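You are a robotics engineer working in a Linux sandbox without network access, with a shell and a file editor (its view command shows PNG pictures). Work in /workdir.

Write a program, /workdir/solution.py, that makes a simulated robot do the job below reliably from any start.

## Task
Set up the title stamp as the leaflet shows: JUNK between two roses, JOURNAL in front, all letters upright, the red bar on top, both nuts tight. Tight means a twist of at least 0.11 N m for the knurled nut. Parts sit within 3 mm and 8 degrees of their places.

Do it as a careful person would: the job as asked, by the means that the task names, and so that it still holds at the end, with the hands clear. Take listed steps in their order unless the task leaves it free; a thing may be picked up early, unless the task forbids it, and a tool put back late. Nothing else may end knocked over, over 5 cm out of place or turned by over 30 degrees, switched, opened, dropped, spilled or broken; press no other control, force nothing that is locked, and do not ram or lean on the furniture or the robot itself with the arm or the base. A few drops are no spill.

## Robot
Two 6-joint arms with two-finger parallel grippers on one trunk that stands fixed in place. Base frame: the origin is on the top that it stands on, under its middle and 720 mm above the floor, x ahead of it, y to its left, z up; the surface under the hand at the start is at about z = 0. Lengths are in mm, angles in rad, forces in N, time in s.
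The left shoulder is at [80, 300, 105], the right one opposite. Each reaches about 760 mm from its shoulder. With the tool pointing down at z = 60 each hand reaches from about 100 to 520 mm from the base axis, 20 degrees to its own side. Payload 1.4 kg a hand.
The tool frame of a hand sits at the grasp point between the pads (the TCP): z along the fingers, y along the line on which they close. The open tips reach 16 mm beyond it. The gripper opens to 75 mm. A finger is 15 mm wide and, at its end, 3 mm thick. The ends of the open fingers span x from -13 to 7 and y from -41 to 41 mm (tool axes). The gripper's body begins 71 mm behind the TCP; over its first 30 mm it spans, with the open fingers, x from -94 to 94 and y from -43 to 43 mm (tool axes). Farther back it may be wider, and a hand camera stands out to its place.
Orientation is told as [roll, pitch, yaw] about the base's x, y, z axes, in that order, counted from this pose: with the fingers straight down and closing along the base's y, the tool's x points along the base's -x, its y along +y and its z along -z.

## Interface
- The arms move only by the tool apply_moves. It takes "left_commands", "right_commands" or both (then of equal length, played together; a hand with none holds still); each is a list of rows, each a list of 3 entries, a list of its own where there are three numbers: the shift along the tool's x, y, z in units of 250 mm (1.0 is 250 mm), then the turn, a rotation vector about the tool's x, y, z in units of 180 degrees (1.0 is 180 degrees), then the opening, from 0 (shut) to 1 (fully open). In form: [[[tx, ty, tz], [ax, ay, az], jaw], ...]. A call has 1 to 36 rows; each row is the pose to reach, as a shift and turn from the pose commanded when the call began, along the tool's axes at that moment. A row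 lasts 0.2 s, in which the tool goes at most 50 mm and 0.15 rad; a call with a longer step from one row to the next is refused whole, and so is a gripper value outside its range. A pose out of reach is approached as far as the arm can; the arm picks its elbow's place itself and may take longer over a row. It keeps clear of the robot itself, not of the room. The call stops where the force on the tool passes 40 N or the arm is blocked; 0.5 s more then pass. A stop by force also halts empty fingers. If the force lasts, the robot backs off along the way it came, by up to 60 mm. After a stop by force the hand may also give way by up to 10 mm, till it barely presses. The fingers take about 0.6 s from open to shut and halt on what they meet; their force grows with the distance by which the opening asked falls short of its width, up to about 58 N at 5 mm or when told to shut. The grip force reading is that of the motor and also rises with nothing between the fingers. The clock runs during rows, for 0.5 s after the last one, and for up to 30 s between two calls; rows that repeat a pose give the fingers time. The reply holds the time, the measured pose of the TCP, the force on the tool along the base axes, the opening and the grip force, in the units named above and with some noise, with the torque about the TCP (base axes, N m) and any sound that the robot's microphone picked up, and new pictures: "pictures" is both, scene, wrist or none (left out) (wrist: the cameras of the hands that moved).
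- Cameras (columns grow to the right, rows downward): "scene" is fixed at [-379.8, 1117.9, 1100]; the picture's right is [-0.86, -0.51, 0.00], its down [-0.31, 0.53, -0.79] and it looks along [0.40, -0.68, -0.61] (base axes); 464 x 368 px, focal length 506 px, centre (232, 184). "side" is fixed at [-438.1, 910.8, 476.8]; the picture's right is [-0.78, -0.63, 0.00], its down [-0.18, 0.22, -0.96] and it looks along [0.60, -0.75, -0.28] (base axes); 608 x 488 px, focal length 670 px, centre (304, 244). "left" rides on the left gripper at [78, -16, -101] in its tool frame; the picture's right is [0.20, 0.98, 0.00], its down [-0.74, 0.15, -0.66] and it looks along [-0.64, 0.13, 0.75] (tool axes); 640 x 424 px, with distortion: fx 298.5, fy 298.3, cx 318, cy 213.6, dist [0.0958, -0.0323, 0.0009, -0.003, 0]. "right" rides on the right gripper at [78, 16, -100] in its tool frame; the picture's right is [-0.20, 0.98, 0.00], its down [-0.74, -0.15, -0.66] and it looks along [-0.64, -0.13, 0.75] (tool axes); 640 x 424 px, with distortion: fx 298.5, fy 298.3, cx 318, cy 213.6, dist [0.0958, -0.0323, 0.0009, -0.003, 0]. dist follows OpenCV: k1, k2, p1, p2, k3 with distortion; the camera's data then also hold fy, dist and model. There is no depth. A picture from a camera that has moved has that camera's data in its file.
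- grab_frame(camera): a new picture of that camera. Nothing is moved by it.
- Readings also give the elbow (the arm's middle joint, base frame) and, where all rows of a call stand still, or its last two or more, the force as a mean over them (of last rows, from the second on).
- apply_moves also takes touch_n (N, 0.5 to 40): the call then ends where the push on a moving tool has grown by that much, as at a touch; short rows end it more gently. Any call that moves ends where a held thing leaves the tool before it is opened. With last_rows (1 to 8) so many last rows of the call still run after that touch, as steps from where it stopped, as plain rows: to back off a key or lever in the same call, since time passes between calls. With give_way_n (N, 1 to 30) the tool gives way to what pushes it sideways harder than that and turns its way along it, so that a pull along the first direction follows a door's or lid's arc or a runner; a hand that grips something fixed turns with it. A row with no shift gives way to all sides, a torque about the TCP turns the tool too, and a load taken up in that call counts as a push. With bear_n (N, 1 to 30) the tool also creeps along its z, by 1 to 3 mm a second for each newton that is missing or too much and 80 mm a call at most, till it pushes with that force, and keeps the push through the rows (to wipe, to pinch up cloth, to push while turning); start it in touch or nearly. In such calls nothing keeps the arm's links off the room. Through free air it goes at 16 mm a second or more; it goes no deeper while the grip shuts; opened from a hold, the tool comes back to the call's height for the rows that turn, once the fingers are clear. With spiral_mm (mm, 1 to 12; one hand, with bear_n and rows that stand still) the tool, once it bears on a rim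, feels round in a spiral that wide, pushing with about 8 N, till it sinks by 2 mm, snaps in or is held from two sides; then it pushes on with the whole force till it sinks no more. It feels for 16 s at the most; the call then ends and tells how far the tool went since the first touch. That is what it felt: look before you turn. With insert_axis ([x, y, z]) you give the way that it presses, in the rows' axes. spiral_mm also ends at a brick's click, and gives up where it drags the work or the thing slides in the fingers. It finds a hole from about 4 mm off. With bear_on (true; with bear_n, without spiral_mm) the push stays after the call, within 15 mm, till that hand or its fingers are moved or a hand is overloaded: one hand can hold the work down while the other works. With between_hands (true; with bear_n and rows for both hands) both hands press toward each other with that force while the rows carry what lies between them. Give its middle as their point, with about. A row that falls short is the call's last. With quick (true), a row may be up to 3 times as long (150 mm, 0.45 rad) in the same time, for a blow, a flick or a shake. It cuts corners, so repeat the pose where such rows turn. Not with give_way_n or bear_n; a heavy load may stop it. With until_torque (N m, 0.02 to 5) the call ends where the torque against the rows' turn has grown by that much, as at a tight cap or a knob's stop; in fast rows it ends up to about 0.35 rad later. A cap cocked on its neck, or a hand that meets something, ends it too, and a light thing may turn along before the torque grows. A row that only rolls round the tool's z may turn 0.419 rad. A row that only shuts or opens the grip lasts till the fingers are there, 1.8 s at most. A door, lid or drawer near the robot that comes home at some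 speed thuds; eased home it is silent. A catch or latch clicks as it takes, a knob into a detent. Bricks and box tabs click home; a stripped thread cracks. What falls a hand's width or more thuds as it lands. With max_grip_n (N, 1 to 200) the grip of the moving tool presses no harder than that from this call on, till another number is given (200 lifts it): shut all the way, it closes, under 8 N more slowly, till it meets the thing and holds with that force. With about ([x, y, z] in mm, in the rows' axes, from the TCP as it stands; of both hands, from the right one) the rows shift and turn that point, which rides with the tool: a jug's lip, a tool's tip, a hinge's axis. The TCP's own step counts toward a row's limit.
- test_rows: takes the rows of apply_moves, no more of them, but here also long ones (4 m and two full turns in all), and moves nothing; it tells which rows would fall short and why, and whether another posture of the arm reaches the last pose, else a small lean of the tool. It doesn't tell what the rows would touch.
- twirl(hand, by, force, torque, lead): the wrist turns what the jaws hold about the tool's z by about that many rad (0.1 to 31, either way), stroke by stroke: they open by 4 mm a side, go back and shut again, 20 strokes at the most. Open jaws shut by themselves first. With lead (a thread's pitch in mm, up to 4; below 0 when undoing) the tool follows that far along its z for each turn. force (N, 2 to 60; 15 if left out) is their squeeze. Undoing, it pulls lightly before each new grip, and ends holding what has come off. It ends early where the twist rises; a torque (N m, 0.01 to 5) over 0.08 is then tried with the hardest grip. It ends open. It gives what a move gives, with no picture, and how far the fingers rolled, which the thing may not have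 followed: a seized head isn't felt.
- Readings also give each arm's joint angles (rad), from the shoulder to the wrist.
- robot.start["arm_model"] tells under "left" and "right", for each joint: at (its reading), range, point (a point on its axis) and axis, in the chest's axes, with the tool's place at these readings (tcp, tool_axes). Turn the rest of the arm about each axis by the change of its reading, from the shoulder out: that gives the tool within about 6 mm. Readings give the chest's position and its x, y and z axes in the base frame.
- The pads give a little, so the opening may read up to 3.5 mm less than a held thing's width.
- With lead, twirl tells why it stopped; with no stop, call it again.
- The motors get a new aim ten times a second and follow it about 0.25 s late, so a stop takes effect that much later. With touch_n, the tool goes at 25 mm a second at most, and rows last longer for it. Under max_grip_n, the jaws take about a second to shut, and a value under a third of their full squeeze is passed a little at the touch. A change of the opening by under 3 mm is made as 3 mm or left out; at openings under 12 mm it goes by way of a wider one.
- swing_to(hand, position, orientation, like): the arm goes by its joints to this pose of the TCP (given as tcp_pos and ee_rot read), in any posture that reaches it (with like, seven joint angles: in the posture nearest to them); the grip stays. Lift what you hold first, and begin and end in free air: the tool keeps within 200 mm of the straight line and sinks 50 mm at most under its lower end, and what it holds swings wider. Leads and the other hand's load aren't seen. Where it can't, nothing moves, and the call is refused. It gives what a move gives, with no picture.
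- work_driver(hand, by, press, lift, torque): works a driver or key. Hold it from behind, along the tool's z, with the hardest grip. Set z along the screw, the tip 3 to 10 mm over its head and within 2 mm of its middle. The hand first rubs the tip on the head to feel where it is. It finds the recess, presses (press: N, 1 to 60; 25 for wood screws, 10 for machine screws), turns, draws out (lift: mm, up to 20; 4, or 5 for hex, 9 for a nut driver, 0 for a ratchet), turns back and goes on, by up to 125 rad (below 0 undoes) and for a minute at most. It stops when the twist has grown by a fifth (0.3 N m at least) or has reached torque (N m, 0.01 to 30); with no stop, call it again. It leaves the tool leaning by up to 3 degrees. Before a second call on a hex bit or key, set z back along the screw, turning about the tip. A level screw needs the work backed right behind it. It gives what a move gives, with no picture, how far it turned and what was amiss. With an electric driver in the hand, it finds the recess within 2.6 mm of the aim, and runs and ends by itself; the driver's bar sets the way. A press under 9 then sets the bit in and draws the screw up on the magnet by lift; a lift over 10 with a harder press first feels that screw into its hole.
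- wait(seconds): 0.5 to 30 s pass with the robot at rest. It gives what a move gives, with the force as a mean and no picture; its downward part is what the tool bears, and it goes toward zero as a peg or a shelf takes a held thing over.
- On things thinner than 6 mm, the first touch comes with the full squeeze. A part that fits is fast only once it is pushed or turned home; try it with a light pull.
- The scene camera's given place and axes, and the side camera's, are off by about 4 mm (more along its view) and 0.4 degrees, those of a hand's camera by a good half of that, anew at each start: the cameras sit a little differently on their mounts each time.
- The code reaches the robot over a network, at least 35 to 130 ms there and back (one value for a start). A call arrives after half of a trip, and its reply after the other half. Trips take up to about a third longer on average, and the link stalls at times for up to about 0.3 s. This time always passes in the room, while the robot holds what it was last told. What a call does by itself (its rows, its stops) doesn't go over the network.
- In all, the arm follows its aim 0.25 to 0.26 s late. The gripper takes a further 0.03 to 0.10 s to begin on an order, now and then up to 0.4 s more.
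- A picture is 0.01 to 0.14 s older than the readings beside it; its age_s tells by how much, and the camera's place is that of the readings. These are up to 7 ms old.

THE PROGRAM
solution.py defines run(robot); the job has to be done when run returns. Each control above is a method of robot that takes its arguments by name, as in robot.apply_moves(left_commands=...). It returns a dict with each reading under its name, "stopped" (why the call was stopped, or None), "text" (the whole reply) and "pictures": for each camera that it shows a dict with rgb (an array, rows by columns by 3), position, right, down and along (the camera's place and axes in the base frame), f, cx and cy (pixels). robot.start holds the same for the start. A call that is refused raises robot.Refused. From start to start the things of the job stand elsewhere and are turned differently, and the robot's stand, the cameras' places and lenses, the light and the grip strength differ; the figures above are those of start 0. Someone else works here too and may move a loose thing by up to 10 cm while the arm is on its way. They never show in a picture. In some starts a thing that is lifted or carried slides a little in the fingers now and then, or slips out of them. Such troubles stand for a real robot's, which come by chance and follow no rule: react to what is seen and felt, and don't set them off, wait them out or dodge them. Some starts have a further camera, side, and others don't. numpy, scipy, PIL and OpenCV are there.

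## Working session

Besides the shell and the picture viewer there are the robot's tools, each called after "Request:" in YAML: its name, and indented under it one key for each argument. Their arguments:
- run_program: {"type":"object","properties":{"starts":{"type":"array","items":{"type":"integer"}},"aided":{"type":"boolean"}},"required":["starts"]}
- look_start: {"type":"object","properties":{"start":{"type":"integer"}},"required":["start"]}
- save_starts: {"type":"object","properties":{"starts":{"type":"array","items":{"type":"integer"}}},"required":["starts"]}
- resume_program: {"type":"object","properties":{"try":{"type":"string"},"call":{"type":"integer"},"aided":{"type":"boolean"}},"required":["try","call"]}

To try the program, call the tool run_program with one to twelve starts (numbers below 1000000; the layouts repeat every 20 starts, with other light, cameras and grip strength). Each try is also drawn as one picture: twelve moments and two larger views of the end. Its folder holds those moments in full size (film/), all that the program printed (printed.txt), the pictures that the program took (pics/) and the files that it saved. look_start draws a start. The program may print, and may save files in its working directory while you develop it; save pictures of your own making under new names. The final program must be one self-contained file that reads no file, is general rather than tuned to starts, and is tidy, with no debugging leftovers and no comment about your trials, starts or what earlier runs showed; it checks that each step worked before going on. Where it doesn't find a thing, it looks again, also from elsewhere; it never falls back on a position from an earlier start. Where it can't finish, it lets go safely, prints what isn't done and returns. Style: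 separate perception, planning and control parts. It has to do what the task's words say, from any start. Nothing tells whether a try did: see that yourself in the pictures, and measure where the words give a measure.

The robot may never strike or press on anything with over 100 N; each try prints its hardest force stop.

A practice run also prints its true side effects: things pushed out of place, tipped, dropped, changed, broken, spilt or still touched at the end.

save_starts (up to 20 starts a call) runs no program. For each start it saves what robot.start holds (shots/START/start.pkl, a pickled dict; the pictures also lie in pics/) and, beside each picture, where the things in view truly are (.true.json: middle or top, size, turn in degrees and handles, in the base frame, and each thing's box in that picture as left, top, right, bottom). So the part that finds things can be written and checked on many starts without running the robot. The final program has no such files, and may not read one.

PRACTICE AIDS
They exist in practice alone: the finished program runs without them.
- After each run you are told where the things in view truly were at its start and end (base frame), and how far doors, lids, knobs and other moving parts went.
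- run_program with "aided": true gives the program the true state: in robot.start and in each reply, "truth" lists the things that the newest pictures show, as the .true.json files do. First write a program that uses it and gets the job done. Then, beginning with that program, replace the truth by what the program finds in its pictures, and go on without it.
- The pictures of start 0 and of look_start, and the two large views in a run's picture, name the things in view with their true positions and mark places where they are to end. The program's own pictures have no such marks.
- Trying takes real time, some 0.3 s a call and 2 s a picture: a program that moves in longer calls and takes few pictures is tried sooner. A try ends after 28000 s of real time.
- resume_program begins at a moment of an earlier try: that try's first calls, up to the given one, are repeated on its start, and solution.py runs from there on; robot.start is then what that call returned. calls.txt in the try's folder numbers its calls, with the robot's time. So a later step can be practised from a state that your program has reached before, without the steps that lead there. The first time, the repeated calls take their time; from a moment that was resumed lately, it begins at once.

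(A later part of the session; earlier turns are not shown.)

View /tmp/a.png

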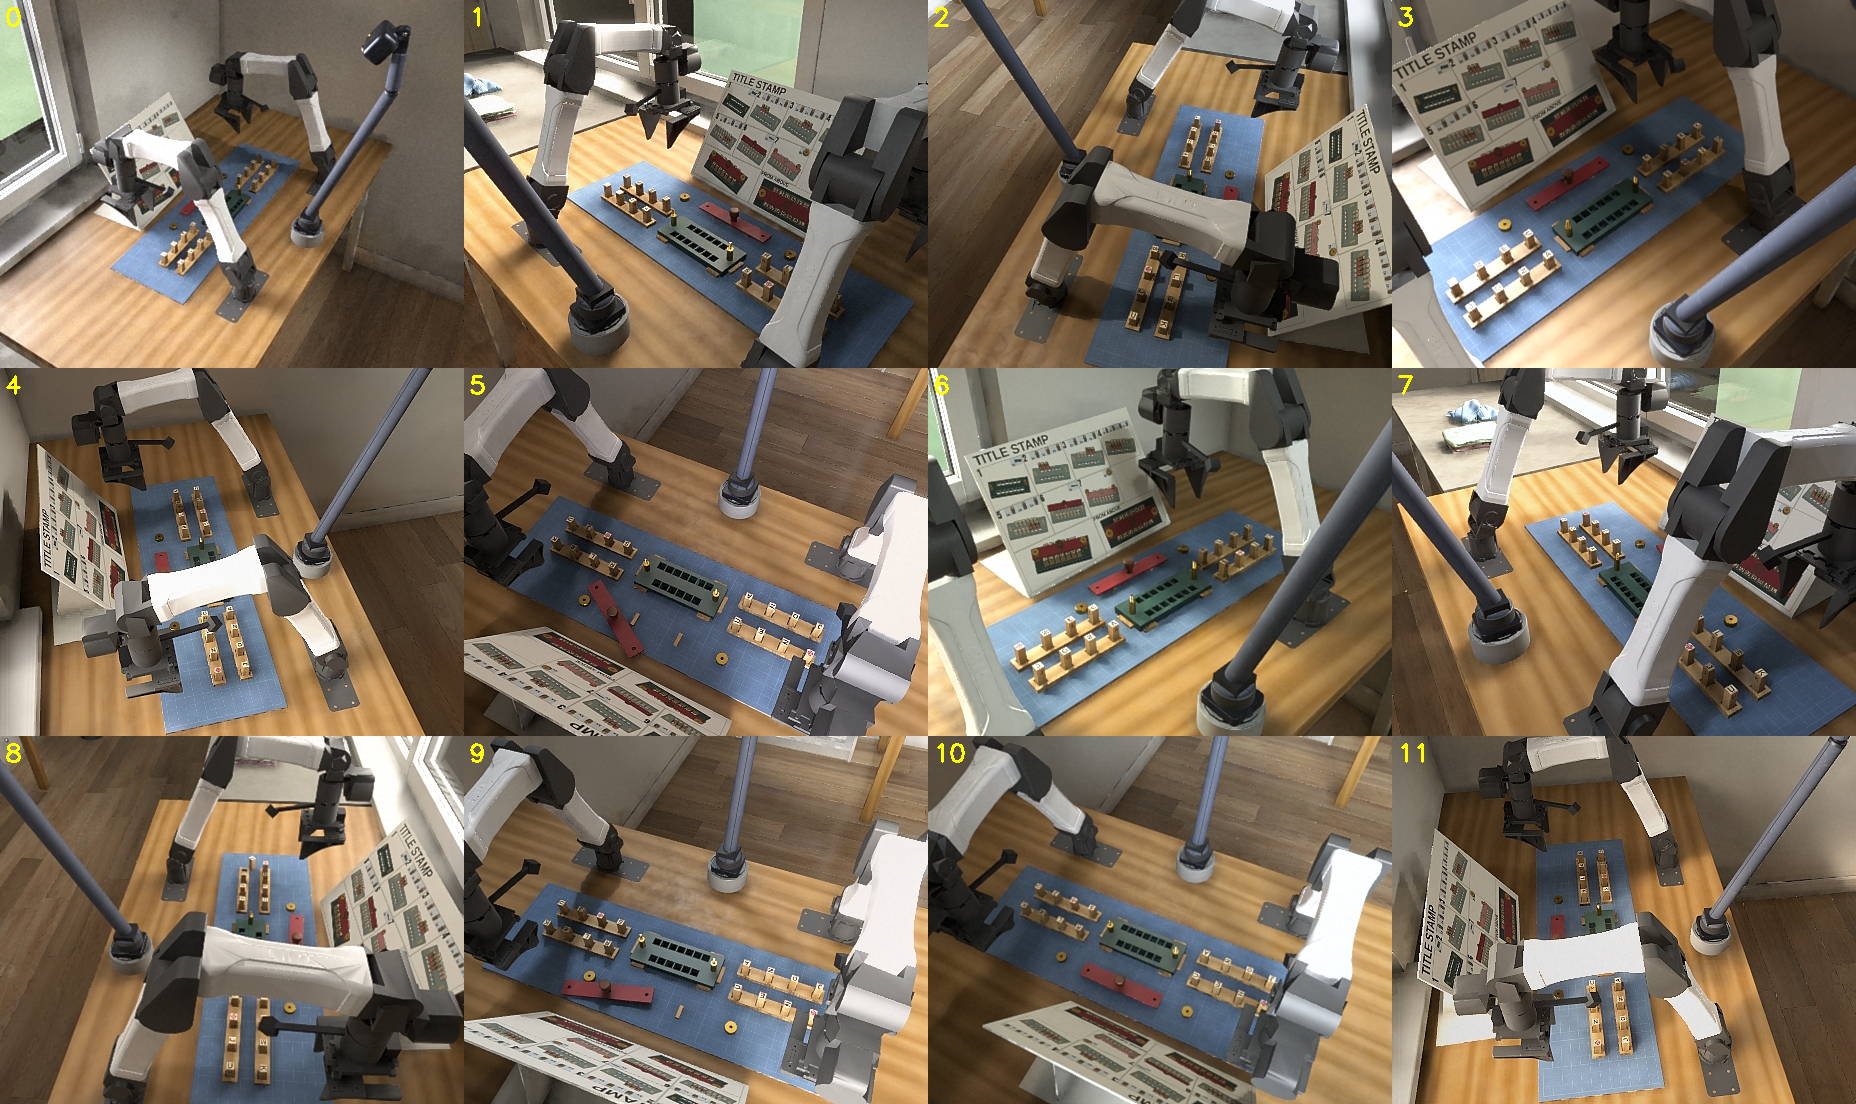

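View /tmp/b.png

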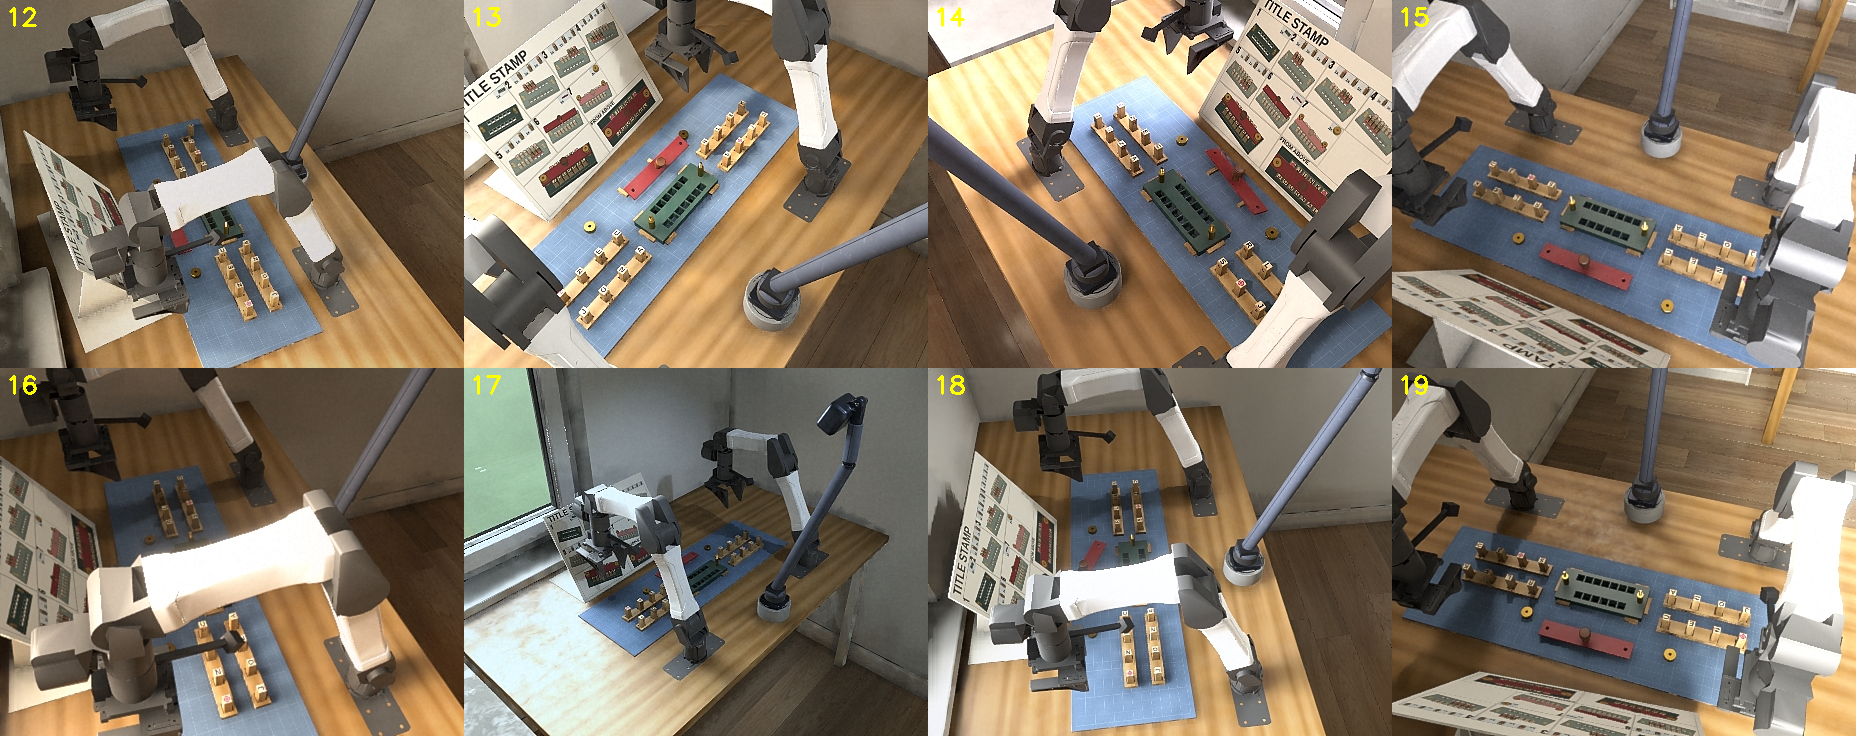

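```bash
cd /workdir; python3 -c "
import pickle,cv2,numpy as np
ims=[]
for s in range(20):
    st=pickle.load(open(f'shots/{s}/start.pkl','rb'))
    im=st['pictures']['side']['rgb'][:,:,::-1].copy()
    cv2.putText(im,str(s),(5,25),0,0.8,(0,255,255),2)
    ims.append(im)
cv2.imwrite('/tmp/a.png',np.vstack([np.hstack(ims[2+i*3:2+i*3+3]) for i in range(3)]))
"
```

```text
(no output)
```

View /tmp/a.png

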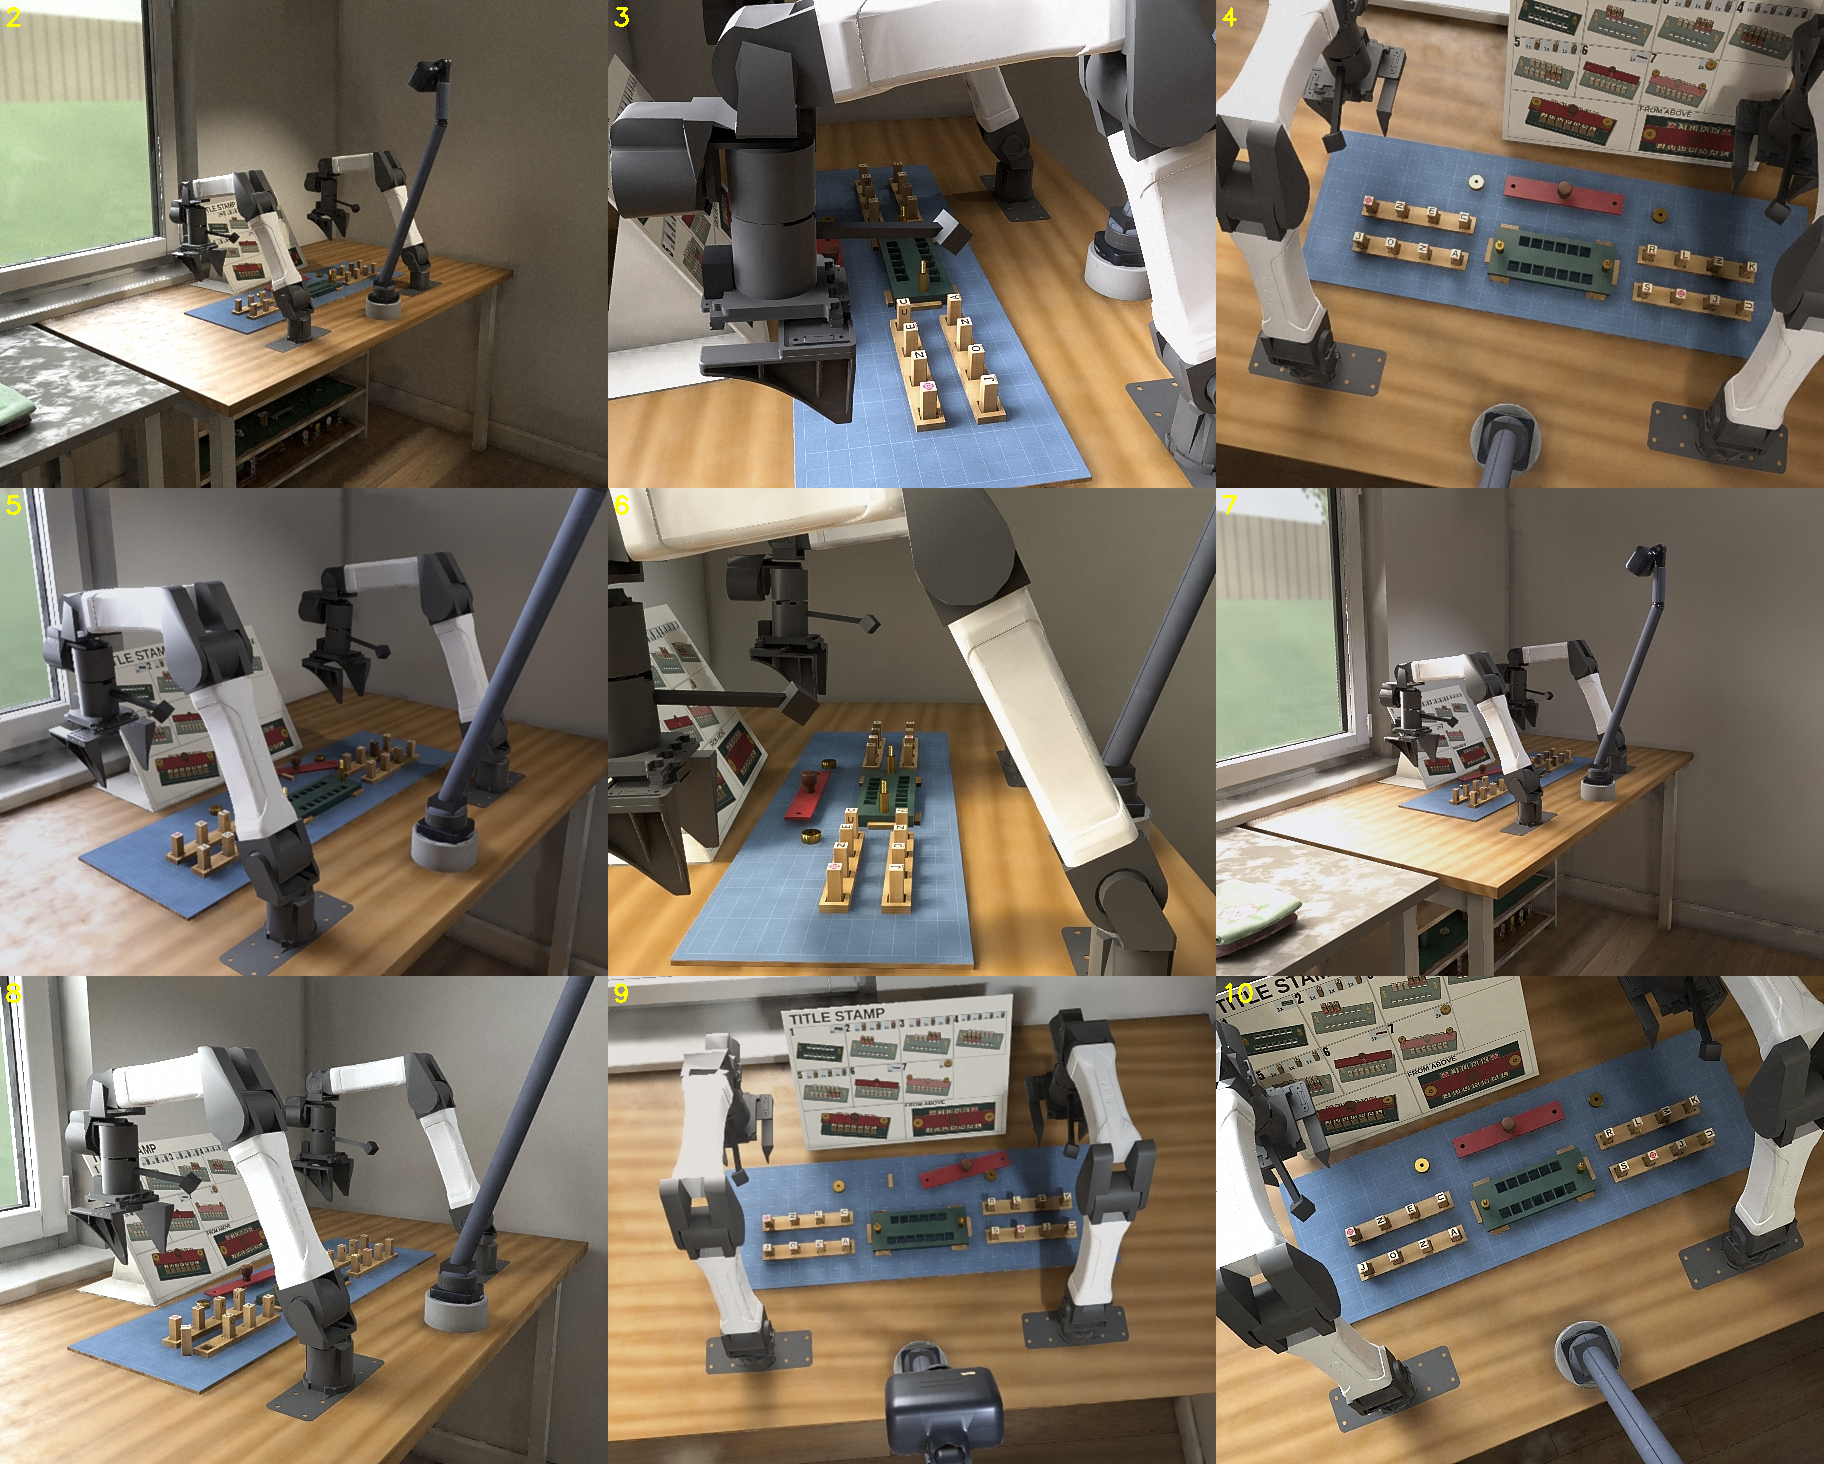

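```bash
mkdir -p /workdir/dev; cd /workdir; cat > dev/lib0.py <<'EOF'
import numpy as np, pickle, time
from scipy.spatial.transform import Rotation as Rot
R0 = np.diag([-1.0, 1.0, -1.0])
def rpy_to_R(r): return Rot.from_euler('xyz', r).as_matrix() @ R0
def R_to_rpy(R): return Rot.from_matrix(R @ R0).as_euler('xyz')
LOG = []
class Arm:
    def __init__(s, robot, side):
        s.robot, s.side = robot, side
        s.last = robot.start
        s.cp = np.array(robot.start[side+'_tcp_pos'], float)
        s.cR = rpy_to_R(robot.start[side+'_ee_rot'])
        s.jaw = 1.0
    def p(s): return np.array(s.last[s.side+'_tcp_pos'])
    def R(s): return rpy_to_R(s.last[s.side+'_ee_rot'])
    def rows(s, p, R, jaw=None, step=40, rstep=0.13, hold=0):
        if jaw is not None: s.jaw = jaw
        d = s.cR.T @ (np.array(p) - s.cp)
        w = Rot.from_matrix(s.cR.T @ R).as_rotvec()
        n = int(max(1, np.ceil(np.linalg.norm(d)/step), np.ceil(np.linalg.norm(w)/rstep)))
        rows = [[list(d*k/n/250), list(w*k/n/np.pi), s.jaw] for k in range(1, n+1)]
        return rows + [rows[-1]]*hold
    def go(s, p, rpy=(0,0,0), jaw=None, pictures='wrist', step=40, hold=1, tag='', **kw):
        R = rpy_to_R(rpy)
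        rows = s.rows(p, R, jaw, step=step, hold=hold)
        r = s.robot.apply_moves(**{s.side+'_commands': rows}, pictures=pictures, **kw)
        s.cp, s.cR, s.last = np.array(p, float), R, r
        LOG.append(dict(tag=tag, side=s.side, cp=s.cp, cR=s.cR, r=r))
        print(f"{tag} t={r['time']} {s.side} cmd {np.round(p,1)} {np.round(rpy,3)} -> err {np.round(s.p()-s.cp,1)} {np.round(Rot.from_matrix(s.R()@R.T).as_rotvec(),3)} F {r[s.side+'_wrist_force']} w {r[s.side+'_width']} stop {r['stopped']}")
        return r
def dump():
    pickle.dump(LOG, open('log.pkl', 'wb'))
EOF
cat dev/lib0.py > solution.py; cat >> solution.py <<'EOF'
def run(robot):
    import os
    print(os.getcwd(), dir(robot))
    L, R = Arm(robot, 'left'), Arm(robot, 'right')
    LOG.append(dict(tag='start', r=robot.start))
    r = L.go([330, 250, 200], tag='rack')
    print(r['text']); print(r.keys())
    L.go([300, 250, 120], tag='rack')
    L.go([300, 250, 90], (0,0.3,0), tag='rack')
    L.go([300, 30, 200], tag='holder')
    L.go([300, 30, 130], tag='holder')
    L.go([300, 30, 90], tag='holder')
    L.go([260, 30, 100], (0,0.5,0), tag='holder')
    L.go([370, 30, 110], tag='bar')
    L.go([350, 30, 200], (0,-0.6,0), tag='leaf')
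    L.go([380, 110, 230], (0,-0.8,0), tag='leaf')
    L.go([380, -40, 230], (0,-0.8,0), tag='leaf')
    L.go([380, 110, 160], (0,-0.8,0), tag='leaf')
    L.go([380, -40, 160], (0,-0.8,0), tag='leaf')
    L.go([370, -40, 100], (0,-0.7,0), tag='leaf')
    L.go([330, 250, 200], tag='rack')
    R.go([330, -200, 200], tag='rack')
    R.go([300, -200, 120], tag='rack')
    dump()
EOF
```

```text
(no output)
```

Request:
run_program:
  starts: [1]
  aided: true

```text
start 1: the program ran to its end; ended at 27 s after 17 calls; force stops 0; side effects: none; picture: runs/003_start1/film.png
truly, at the start (base frame, mm): rose stamp middle [310.0, 325.0, 27.0], turned -90.0 degrees; letter j stamp middle [250.0, 325.0, 27.0], turned -90.0 degrees; letter u stamp middle [250.0, -265.0, 27.0], turned 0.0 degrees; letter n stamp middle [250.0, 225.0, 27.0], turned 0.0 degrees; letter k stamp middle [310.0, -265.0, 27.0], turned -90.0 degrees; rose stamp middle [250.0, -165.0, 27.0], turned -180.0 degrees; letter j stamp middle [250.0, -215.0, 27.0], turned -90.0 degrees; letter o stamp middle [250.0, 275.0, 27.0], turned -90.0 degrees; letter u stamp middle [310.0, 175.0, 27.0], turned -180.0 degrees; letter r stamp middle [310.0, -115.0, 27.0], turned -90.0 degrees; letter n stamp middle [310.0, 275.0, 27.0], turned 0.0 degrees; letter a stamp middle [250.0, 175.0, 27.0], turned -90.0 degrees; letter l stamp middle [310.0, -165.0, 27.0], turned -90.0 degrees; pressure bar middle [385.0, 30.0, 31.0], turned -90.0 degrees; knurled nut middle [380.0, 186.0, 12.0], turned -90.0 degrees; knurled nut middle [380.0, -126.0, 12.0], turned -90.0 degrees
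truly, at the end (base frame, mm): rose stamp middle [310.0, 325.0, 27.0], turned -90.0 degrees; letter j stamp middle [250.0, 325.0, 27.0], turned -90.0 degrees; letter u stamp middle [250.0, -265.0, 27.0], turned 0.0 degrees; letter n stamp middle [250.0, 225.0, 27.0], turned 0.0 degrees; letter k stamp middle [310.0, -265.0, 27.0], turned -90.0 degrees; rose stamp middle [250.0, -165.0, 27.0], turned -180.0 degrees; letter j stamp middle [250.0, -215.0, 27.0], turned -90.0 degrees; letter o stamp middle [250.0, 275.0, 27.0], turned -90.0 degrees; letter u stamp middle [310.0, 175.0, 27.0], turned -180.0 degrees; letter r stamp middle [310.0, -115.0, 27.0], turned -90.0 degrees; letter n stamp middle [310.0, 275.0, 27.0], turned 0.0 degrees; letter a stamp middle [250.0, 175.0, 27.0], turned -90.0 degrees; letter l stamp middle [310.0, -165.0, 27.0], turned -90.0 degrees; pressure bar middle [385.0, 37.0, 31.0], turned -89.0 degrees; knurled nut middle [380.0, 186.0, 12.0], turned -90.0 degrees; knurled nut middle [380.0, -126.0, 12.0], turned -90.0 degrees
left_grasp_force', 'left_joint angles', 'left_elbow', 'left hand out of reach, approached as far as the arm can', 'right_tcp_pos', 'right_ee_rot', 'right_wrist_force', 'right_torque', 'right_width', 'right_grasp_force', 'right_joint angles', 'right_elbow', "left joints allow a turn about the tool's z of", 'chest position', 'chest axes', 'truth', 'pictures'])
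rack t=2.5 left cmd [300 250 120] [0 0 0] -> err [ 30.   20.1 -32.4] [-0.005  0.    -0.002] F [1.9, 0.6, 1.2] w 74.9 stop None
rack t=3.9 left cmd [300 250  90] [0.  0.3 0. ] -> err [ 30.4  21.6 -31.4] [ 0.003 -0.009  0.004] F [-2.2, -0.2, -0.7] w 74.9 stop None
holder t=5.8 left cmd [300  30 200] [0 0 0] -> err [ 29.8  61.4 -55. ] [-0.014  0.049  0.   ] F [-2.6, 2.6, -1.5] w 74.9 stop None
holder t=7.1 left cmd [300  30 130] [0 0 0] -> err [ 22.4  63.4 -54.8] [-0.009  0.054 -0.001] F [1.8, -1.1, 0.2] w 74.9 stop None
holder t=8.1 left cmd [300  30  90] [0 0 0] -> err [ 22.6  62.5 -52.8] [-0.01   0.051  0.   ] F [0.2, -0.2, 0.9] w 74.9 stop None
holder t=9.8 left cmd [260  30 100] [0.  0.5 0. ] -> err [ 57.5  61.1 -67.1] [-0.021 -0.128  0.003] F [9.4, 6.3, 13.4] w 74.9 stop None
bar t=11.5 left cmd [370  30 110] [0 0 0] -> err [ 24.6  63.1 -56.5] [-0.007  0.052  0.004] F [4.5, -2.8, 0.6] w 74.9 stop None
leaf t=13.3 left cmd [350  30 200] [ 0.  -0.6  0. ] -> err [ 28.3  62.7 -57. ] [-0.01   0.059 -0.002] F [2.5, -1.9, 1.3] w 74.9 stop None
leaf t=14.8 left cmd [380 110 230] [ 0.  -0.8  0. ] -> err [ 29.5  64.5 -58.7] [-0.002  0.055  0.006] F [2.5, -0.4, 0.4] w 74.9 stop None
leaf t=16.4 left cmd [380 -40 230] [ 0.  -0.8  0. ] -> err [ 30.4  61.1 -57.7] [-0.007  0.052 -0.007] F [-1.9, 2.8, -1.7] w 74.9 stop None
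leaf t=18.3 left cmd [380 110 160] [ 0.  -0.8  0. ] -> err [ 25.8  63.5 -58.6] [-0.004  0.052  0.011] F [1.8, -1.2, 1.4] w 74.9 stop None
leaf t=19.9 left cmd [380 -40 160] [ 0.  -0.8  0. ] -> err [ 25.4  61.2 -56. ] [-0.01   0.048 -0.005] F [-2.1, 2.3, -1.3] w 74.9 stop None
leaf t=21.2 left cmd [370 -40 100] [ 0.  -0.7  0. ] -> err [ 22.7  63.9 -54. ] [-0.003  0.049 -0.003] F [0.0, 0.4, 1.3] w 74.9 stop None
rack t=23.7 left cmd [330 250 200] [0 0 0] -> err [ 29.6  63.6 -53.9] [-0.002  0.044  0.01 ] F [-1.6, 0.8, -1.5] w 74.9 stop None
rack t=24.9 right cmd [ 330 -200  200] [0 0 0] -> err [ 28.8 -40.7 -31.8] [ 0.007 -0.006  0.002] F [2.4, 0.1, 1.2] w 74.9 stop None
rack t=26.5 right cmd [ 300 -200  120] [0 0 0] -> err [ 28.5 -39.7 -32.2] [0.007 0.    0.   ] F [2.5, -0.3, 0.1] w 74.9 stop None
```

```bash
cd /workdir; ls -R runs/003_start1 | head -80; head -c 3500 runs/003_start1/printed.txt; cat runs/003_start1/calls.txt | cut -c1-200
```

```text
runs/003_start1:
calls.txt
film
film.png
log.pkl
pics
printed.txt
solution.py

runs/003_start1/film:
00_0s.png
01_0s.png
02_6s.png
03_6s.png
04_11s.png
05_11s.png
06_18s.png
07_18s.png
08_24s.png
09_24s.png
10_27s.png
11_27s.png

runs/003_start1/pics:
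000_left.json
000_left.png
000_right.json
000_right.png
000_scene.json
000_scene.png
000_side.json
000_side.png
001_left.json
001_left.png
002_left.json
002_left.png
003_left.json
003_left.png
004_left.json
004_left.png
006_left.json
006_left.png
007_left.json
007_left.png
008_left.json
008_left.png
009_left.json
009_left.png
011_left.json
011_left.png
012_left.json
012_left.png
013_left.json
013_left.png
014_left.json
014_left.png
016_left.json
016_left.png
017_left.json
017_left.png
018_left.json
018_left.png
020_right.json
020_right.png
021_right.json
021_right.png
/workdir/runs/003_start1 ['Refused', '__class__', '__delattr__', '__dict__', '__dir__', '__doc__', '__eq__', '__firstlineno__', '__format__', '__ge__', '__getattr__', '__getattribute__', '__getstate__', '__gt__', '__hash__', '__init__', '__init_subclass__', '__le__', '__lt__', '__module__', '__ne__', '__new__', '__reduce__', '__reduce_ex__', '__repr__', '__setattr__', '__sizeof__', '__static_attributes__', '__str__', '__subclasshook__', '__weakref__', '_answer', '_n', 'start']
rack t=1.0 left cmd [330 250 200] [0 0 0] -> err [ 31.   21.2 -31.9] [-0.005 -0.007 -0.004] F [3.4, -0.6, 1.7] w 74.9 stop None
time: 1.0
left_tcp_pos: [361.0, 271.2, 168.1]
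left_ee_rot: [-0.005, -0.007, -0.004]
left_wrist_force: [3.4, -0.6, 1.7]
left_torque: [0.03, 0.02, -0.02]
left_width: 74.9
left_grasp_force: 0.1
left_joint angles: [0.082, 0.297, 0.0, 1.309, 1.527, 1.566, 0.079]
left_elbow: [157.0, 292.1, 357.0]
left hand out of reach, approached as far as the arm can: row 2 (row 2: joint 4 at its end (1 is at the shoulder); short by 13.0 mm and 0.0 rad)
right_tcp_pos: [399.1, -297.5, 131.2]
right_ee_rot: [0.005, -0.005, -0.004]
right_wrist_force: [-0.3, -0.1, 1.1]
right_torque: [-0.03, 0.02, 0.0]
right_width: 74.9
right_grasp_force: 0.0
right_joint angles: [0.003, 0.435, 0.0, 1.269, 1.433, 1.566, 0.007]
right_elbow: [191.0, -299.0, 343.9]
left joints allow a turn about the tool's z of: [2.269, -2.094]
chest position: [0.0, 0.1, 105.0]
chest axes: [[1.0, 0.0, 0.0], [0.0, 1.0, 0.0], [0.0, 0.0, 1.0]]
dict_keys(['stopped', 'text', 'time', 'left_tcp_pos', 'left_ee_rot', 'left_wrist_force', 'left_torque', 'left_width', 'left_grasp_force', 'left_joint angles', 'left_elbow', 'left hand out of reach, approached as far as the arm can', 'right_tcp_pos', 'right_ee_rot', 'right_wrist_force', 'right_torque', 'right_width', 'right_grasp_force', 'right_joint angles', 'right_elbow', "left joints allow a turn about the tool's z of", 'chest position', 'chest axes', 'truth', 'pictures'])
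rack t=2.5 left cmd [300 250 120] [0 0 0] -> err [ 30.   20.1 -32.4] [-0.005  0.    -0.002] F [1.9, 0.6, 1.2] w 74.9 stop None
rack t=3.9 left cmd [300 250  90] [0.  0.3 0. ] -> err [ 30.4  21.6 -31.4] [ 0.003 -0.009  0.004] F [-2.2, -0.2, -0.7] w 74.9 stop None
holder t=5.8 left cmd [300  30 200] [0 0 0] -> err [ 29.8  61.4 -55. ] [-0.014  0.049  0.   ] F [-2.6, 2.6, -1.5] w 74.9 stop None
holder t=7.1 left cmd [300  30 130] [0 0 0] -> err [ 22.4  63.4 -54.8] [-0.009  0.054 -0.001] F [1.8, -1.1, 0.2] w 74.9 stop None
holder t=8.1 left cmd [300  30  90] [0 0 0] -> err [ 22.6  62.5 -52.8] [-0.01   0.051  0.   ] F [0.2, -0.2, 0.9] w 74.9 stop None
holder t=9.8 left cmd [260  30 100] [0.  0.5 0. ] -> err [ 57.5  61.1 -67.1] [-0.021 -0.128  0.003] F [9.4, 6.3, 13.4] w 74.9 stop None
bar t=11.5 left cmd [370  30 110] [0 0 0] -> err [ 24.6  63.1 -56.5] [-0.007  0.052  0.004] F [4.5, -2.8, 0.6] w 74.9 stop None
leaf t=13.3 left cmd [350  30 200] [ 0.  -0.6  0. ] -> err [ 28.3  62.7 -57. ] [-0.01   0.059 -0.002] F [2.5, -1.9, 1.3] w 74.9 stop None
leaf t=14.8 left cmd [380 110 230] [ 0.  -0.8  0. ] -> err [ 29.5  64.5 -58.7] [-0.002  0.055  0.006] F [2.5, -0.4, 0.4] w 74.9 stop None
leaf t=16.4 left cmd [380 -40 230] [ 0.  -0.8  0. ] -> err [ 30.4  61.1 -57.7] [-0.007  0.052 -0.007] F [-1.9, 2.8, -1.7] w 74.9 stop None
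leaf t=18.3 left cmd [380 110 160] [ 0.  -0.8  0. ] -> err [ 25.8  63.5 -58.6] [-0.004  0.052  0.011] F [1.8, -1.2, 1.4] w 74.9 stop None
leaf t=19.9 left cmd [380 -40 160] [ 0.  -0.8  0.1 1.0 s apply_moves
2 2.5 s apply_moves
3 3.9 s apply_moves
4 5.8 s apply_moves
5 7.1 s apply_moves
6 8.1 s apply_moves
7 9.8 s apply_moves
8 11.5 s apply_moves
9 13.3 s apply_moves
10 14.8 s apply_moves
11 16.4 s apply_moves
12 18.3 s apply_moves
13 19.9 s apply_moves
14 21.2 s apply_moves
15 23.7 s apply_moves
16 24.9 s apply_moves
17 26.5 s apply_moves
```

```bash
cd /workdir; cat > dev/mont.py <<'EOF'
import sys, cv2, numpy as np
def mont(files, cols, out='/tmp/a.png', scale=1.0):
    ims=[]
    for f in files:
        im=cv2.imread(f) if isinstance(f,str) else f
        if scale!=1: im=cv2.resize(im,None,fx=scale,fy=scale,interpolation=cv2.INTER_CUBIC if scale>1 else cv2.INTER_AREA)
        if isinstance(f,str): cv2.putText(im,f.split('/')[-1][:-4],(5,18),0,0.5,(0,255,255),1)
        ims.append(im)
    h=max(i.shape[0] for i in ims); w=max(i.shape[1] for i in ims)
    ims=[cv2.copyMakeBorder(i,0,h-i.shape[0],0,w-i.shape[1],0) for i in ims]
    while len(ims)%cols: ims.append(np.zeros_like(ims[0]))
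    cv2.imwrite(out,np.vstack([np.hstack(ims[i:i+cols]) for i in range(0,len(ims),cols)]))
if __name__=='__main__':
    mont(sys.argv[3:],int(sys.argv[1]),scale=float(sys.argv[2]))
EOF
cd runs/003_start1/pics; python3 ../../../dev/mont.py 3 1 001_left.png 002_left.png 003_left.png 004_left.png 006_left.png 007_left.png 009_left.png 020_right.png 021_right.png; cp /tmp/a.png /tmp/b.png;  python3 ../../../dev/mont.py 3 1 011_left.png 012_left.png 013_left.png 014_left.png 016_left.png 017_left.png
```

```text
(no output)
```

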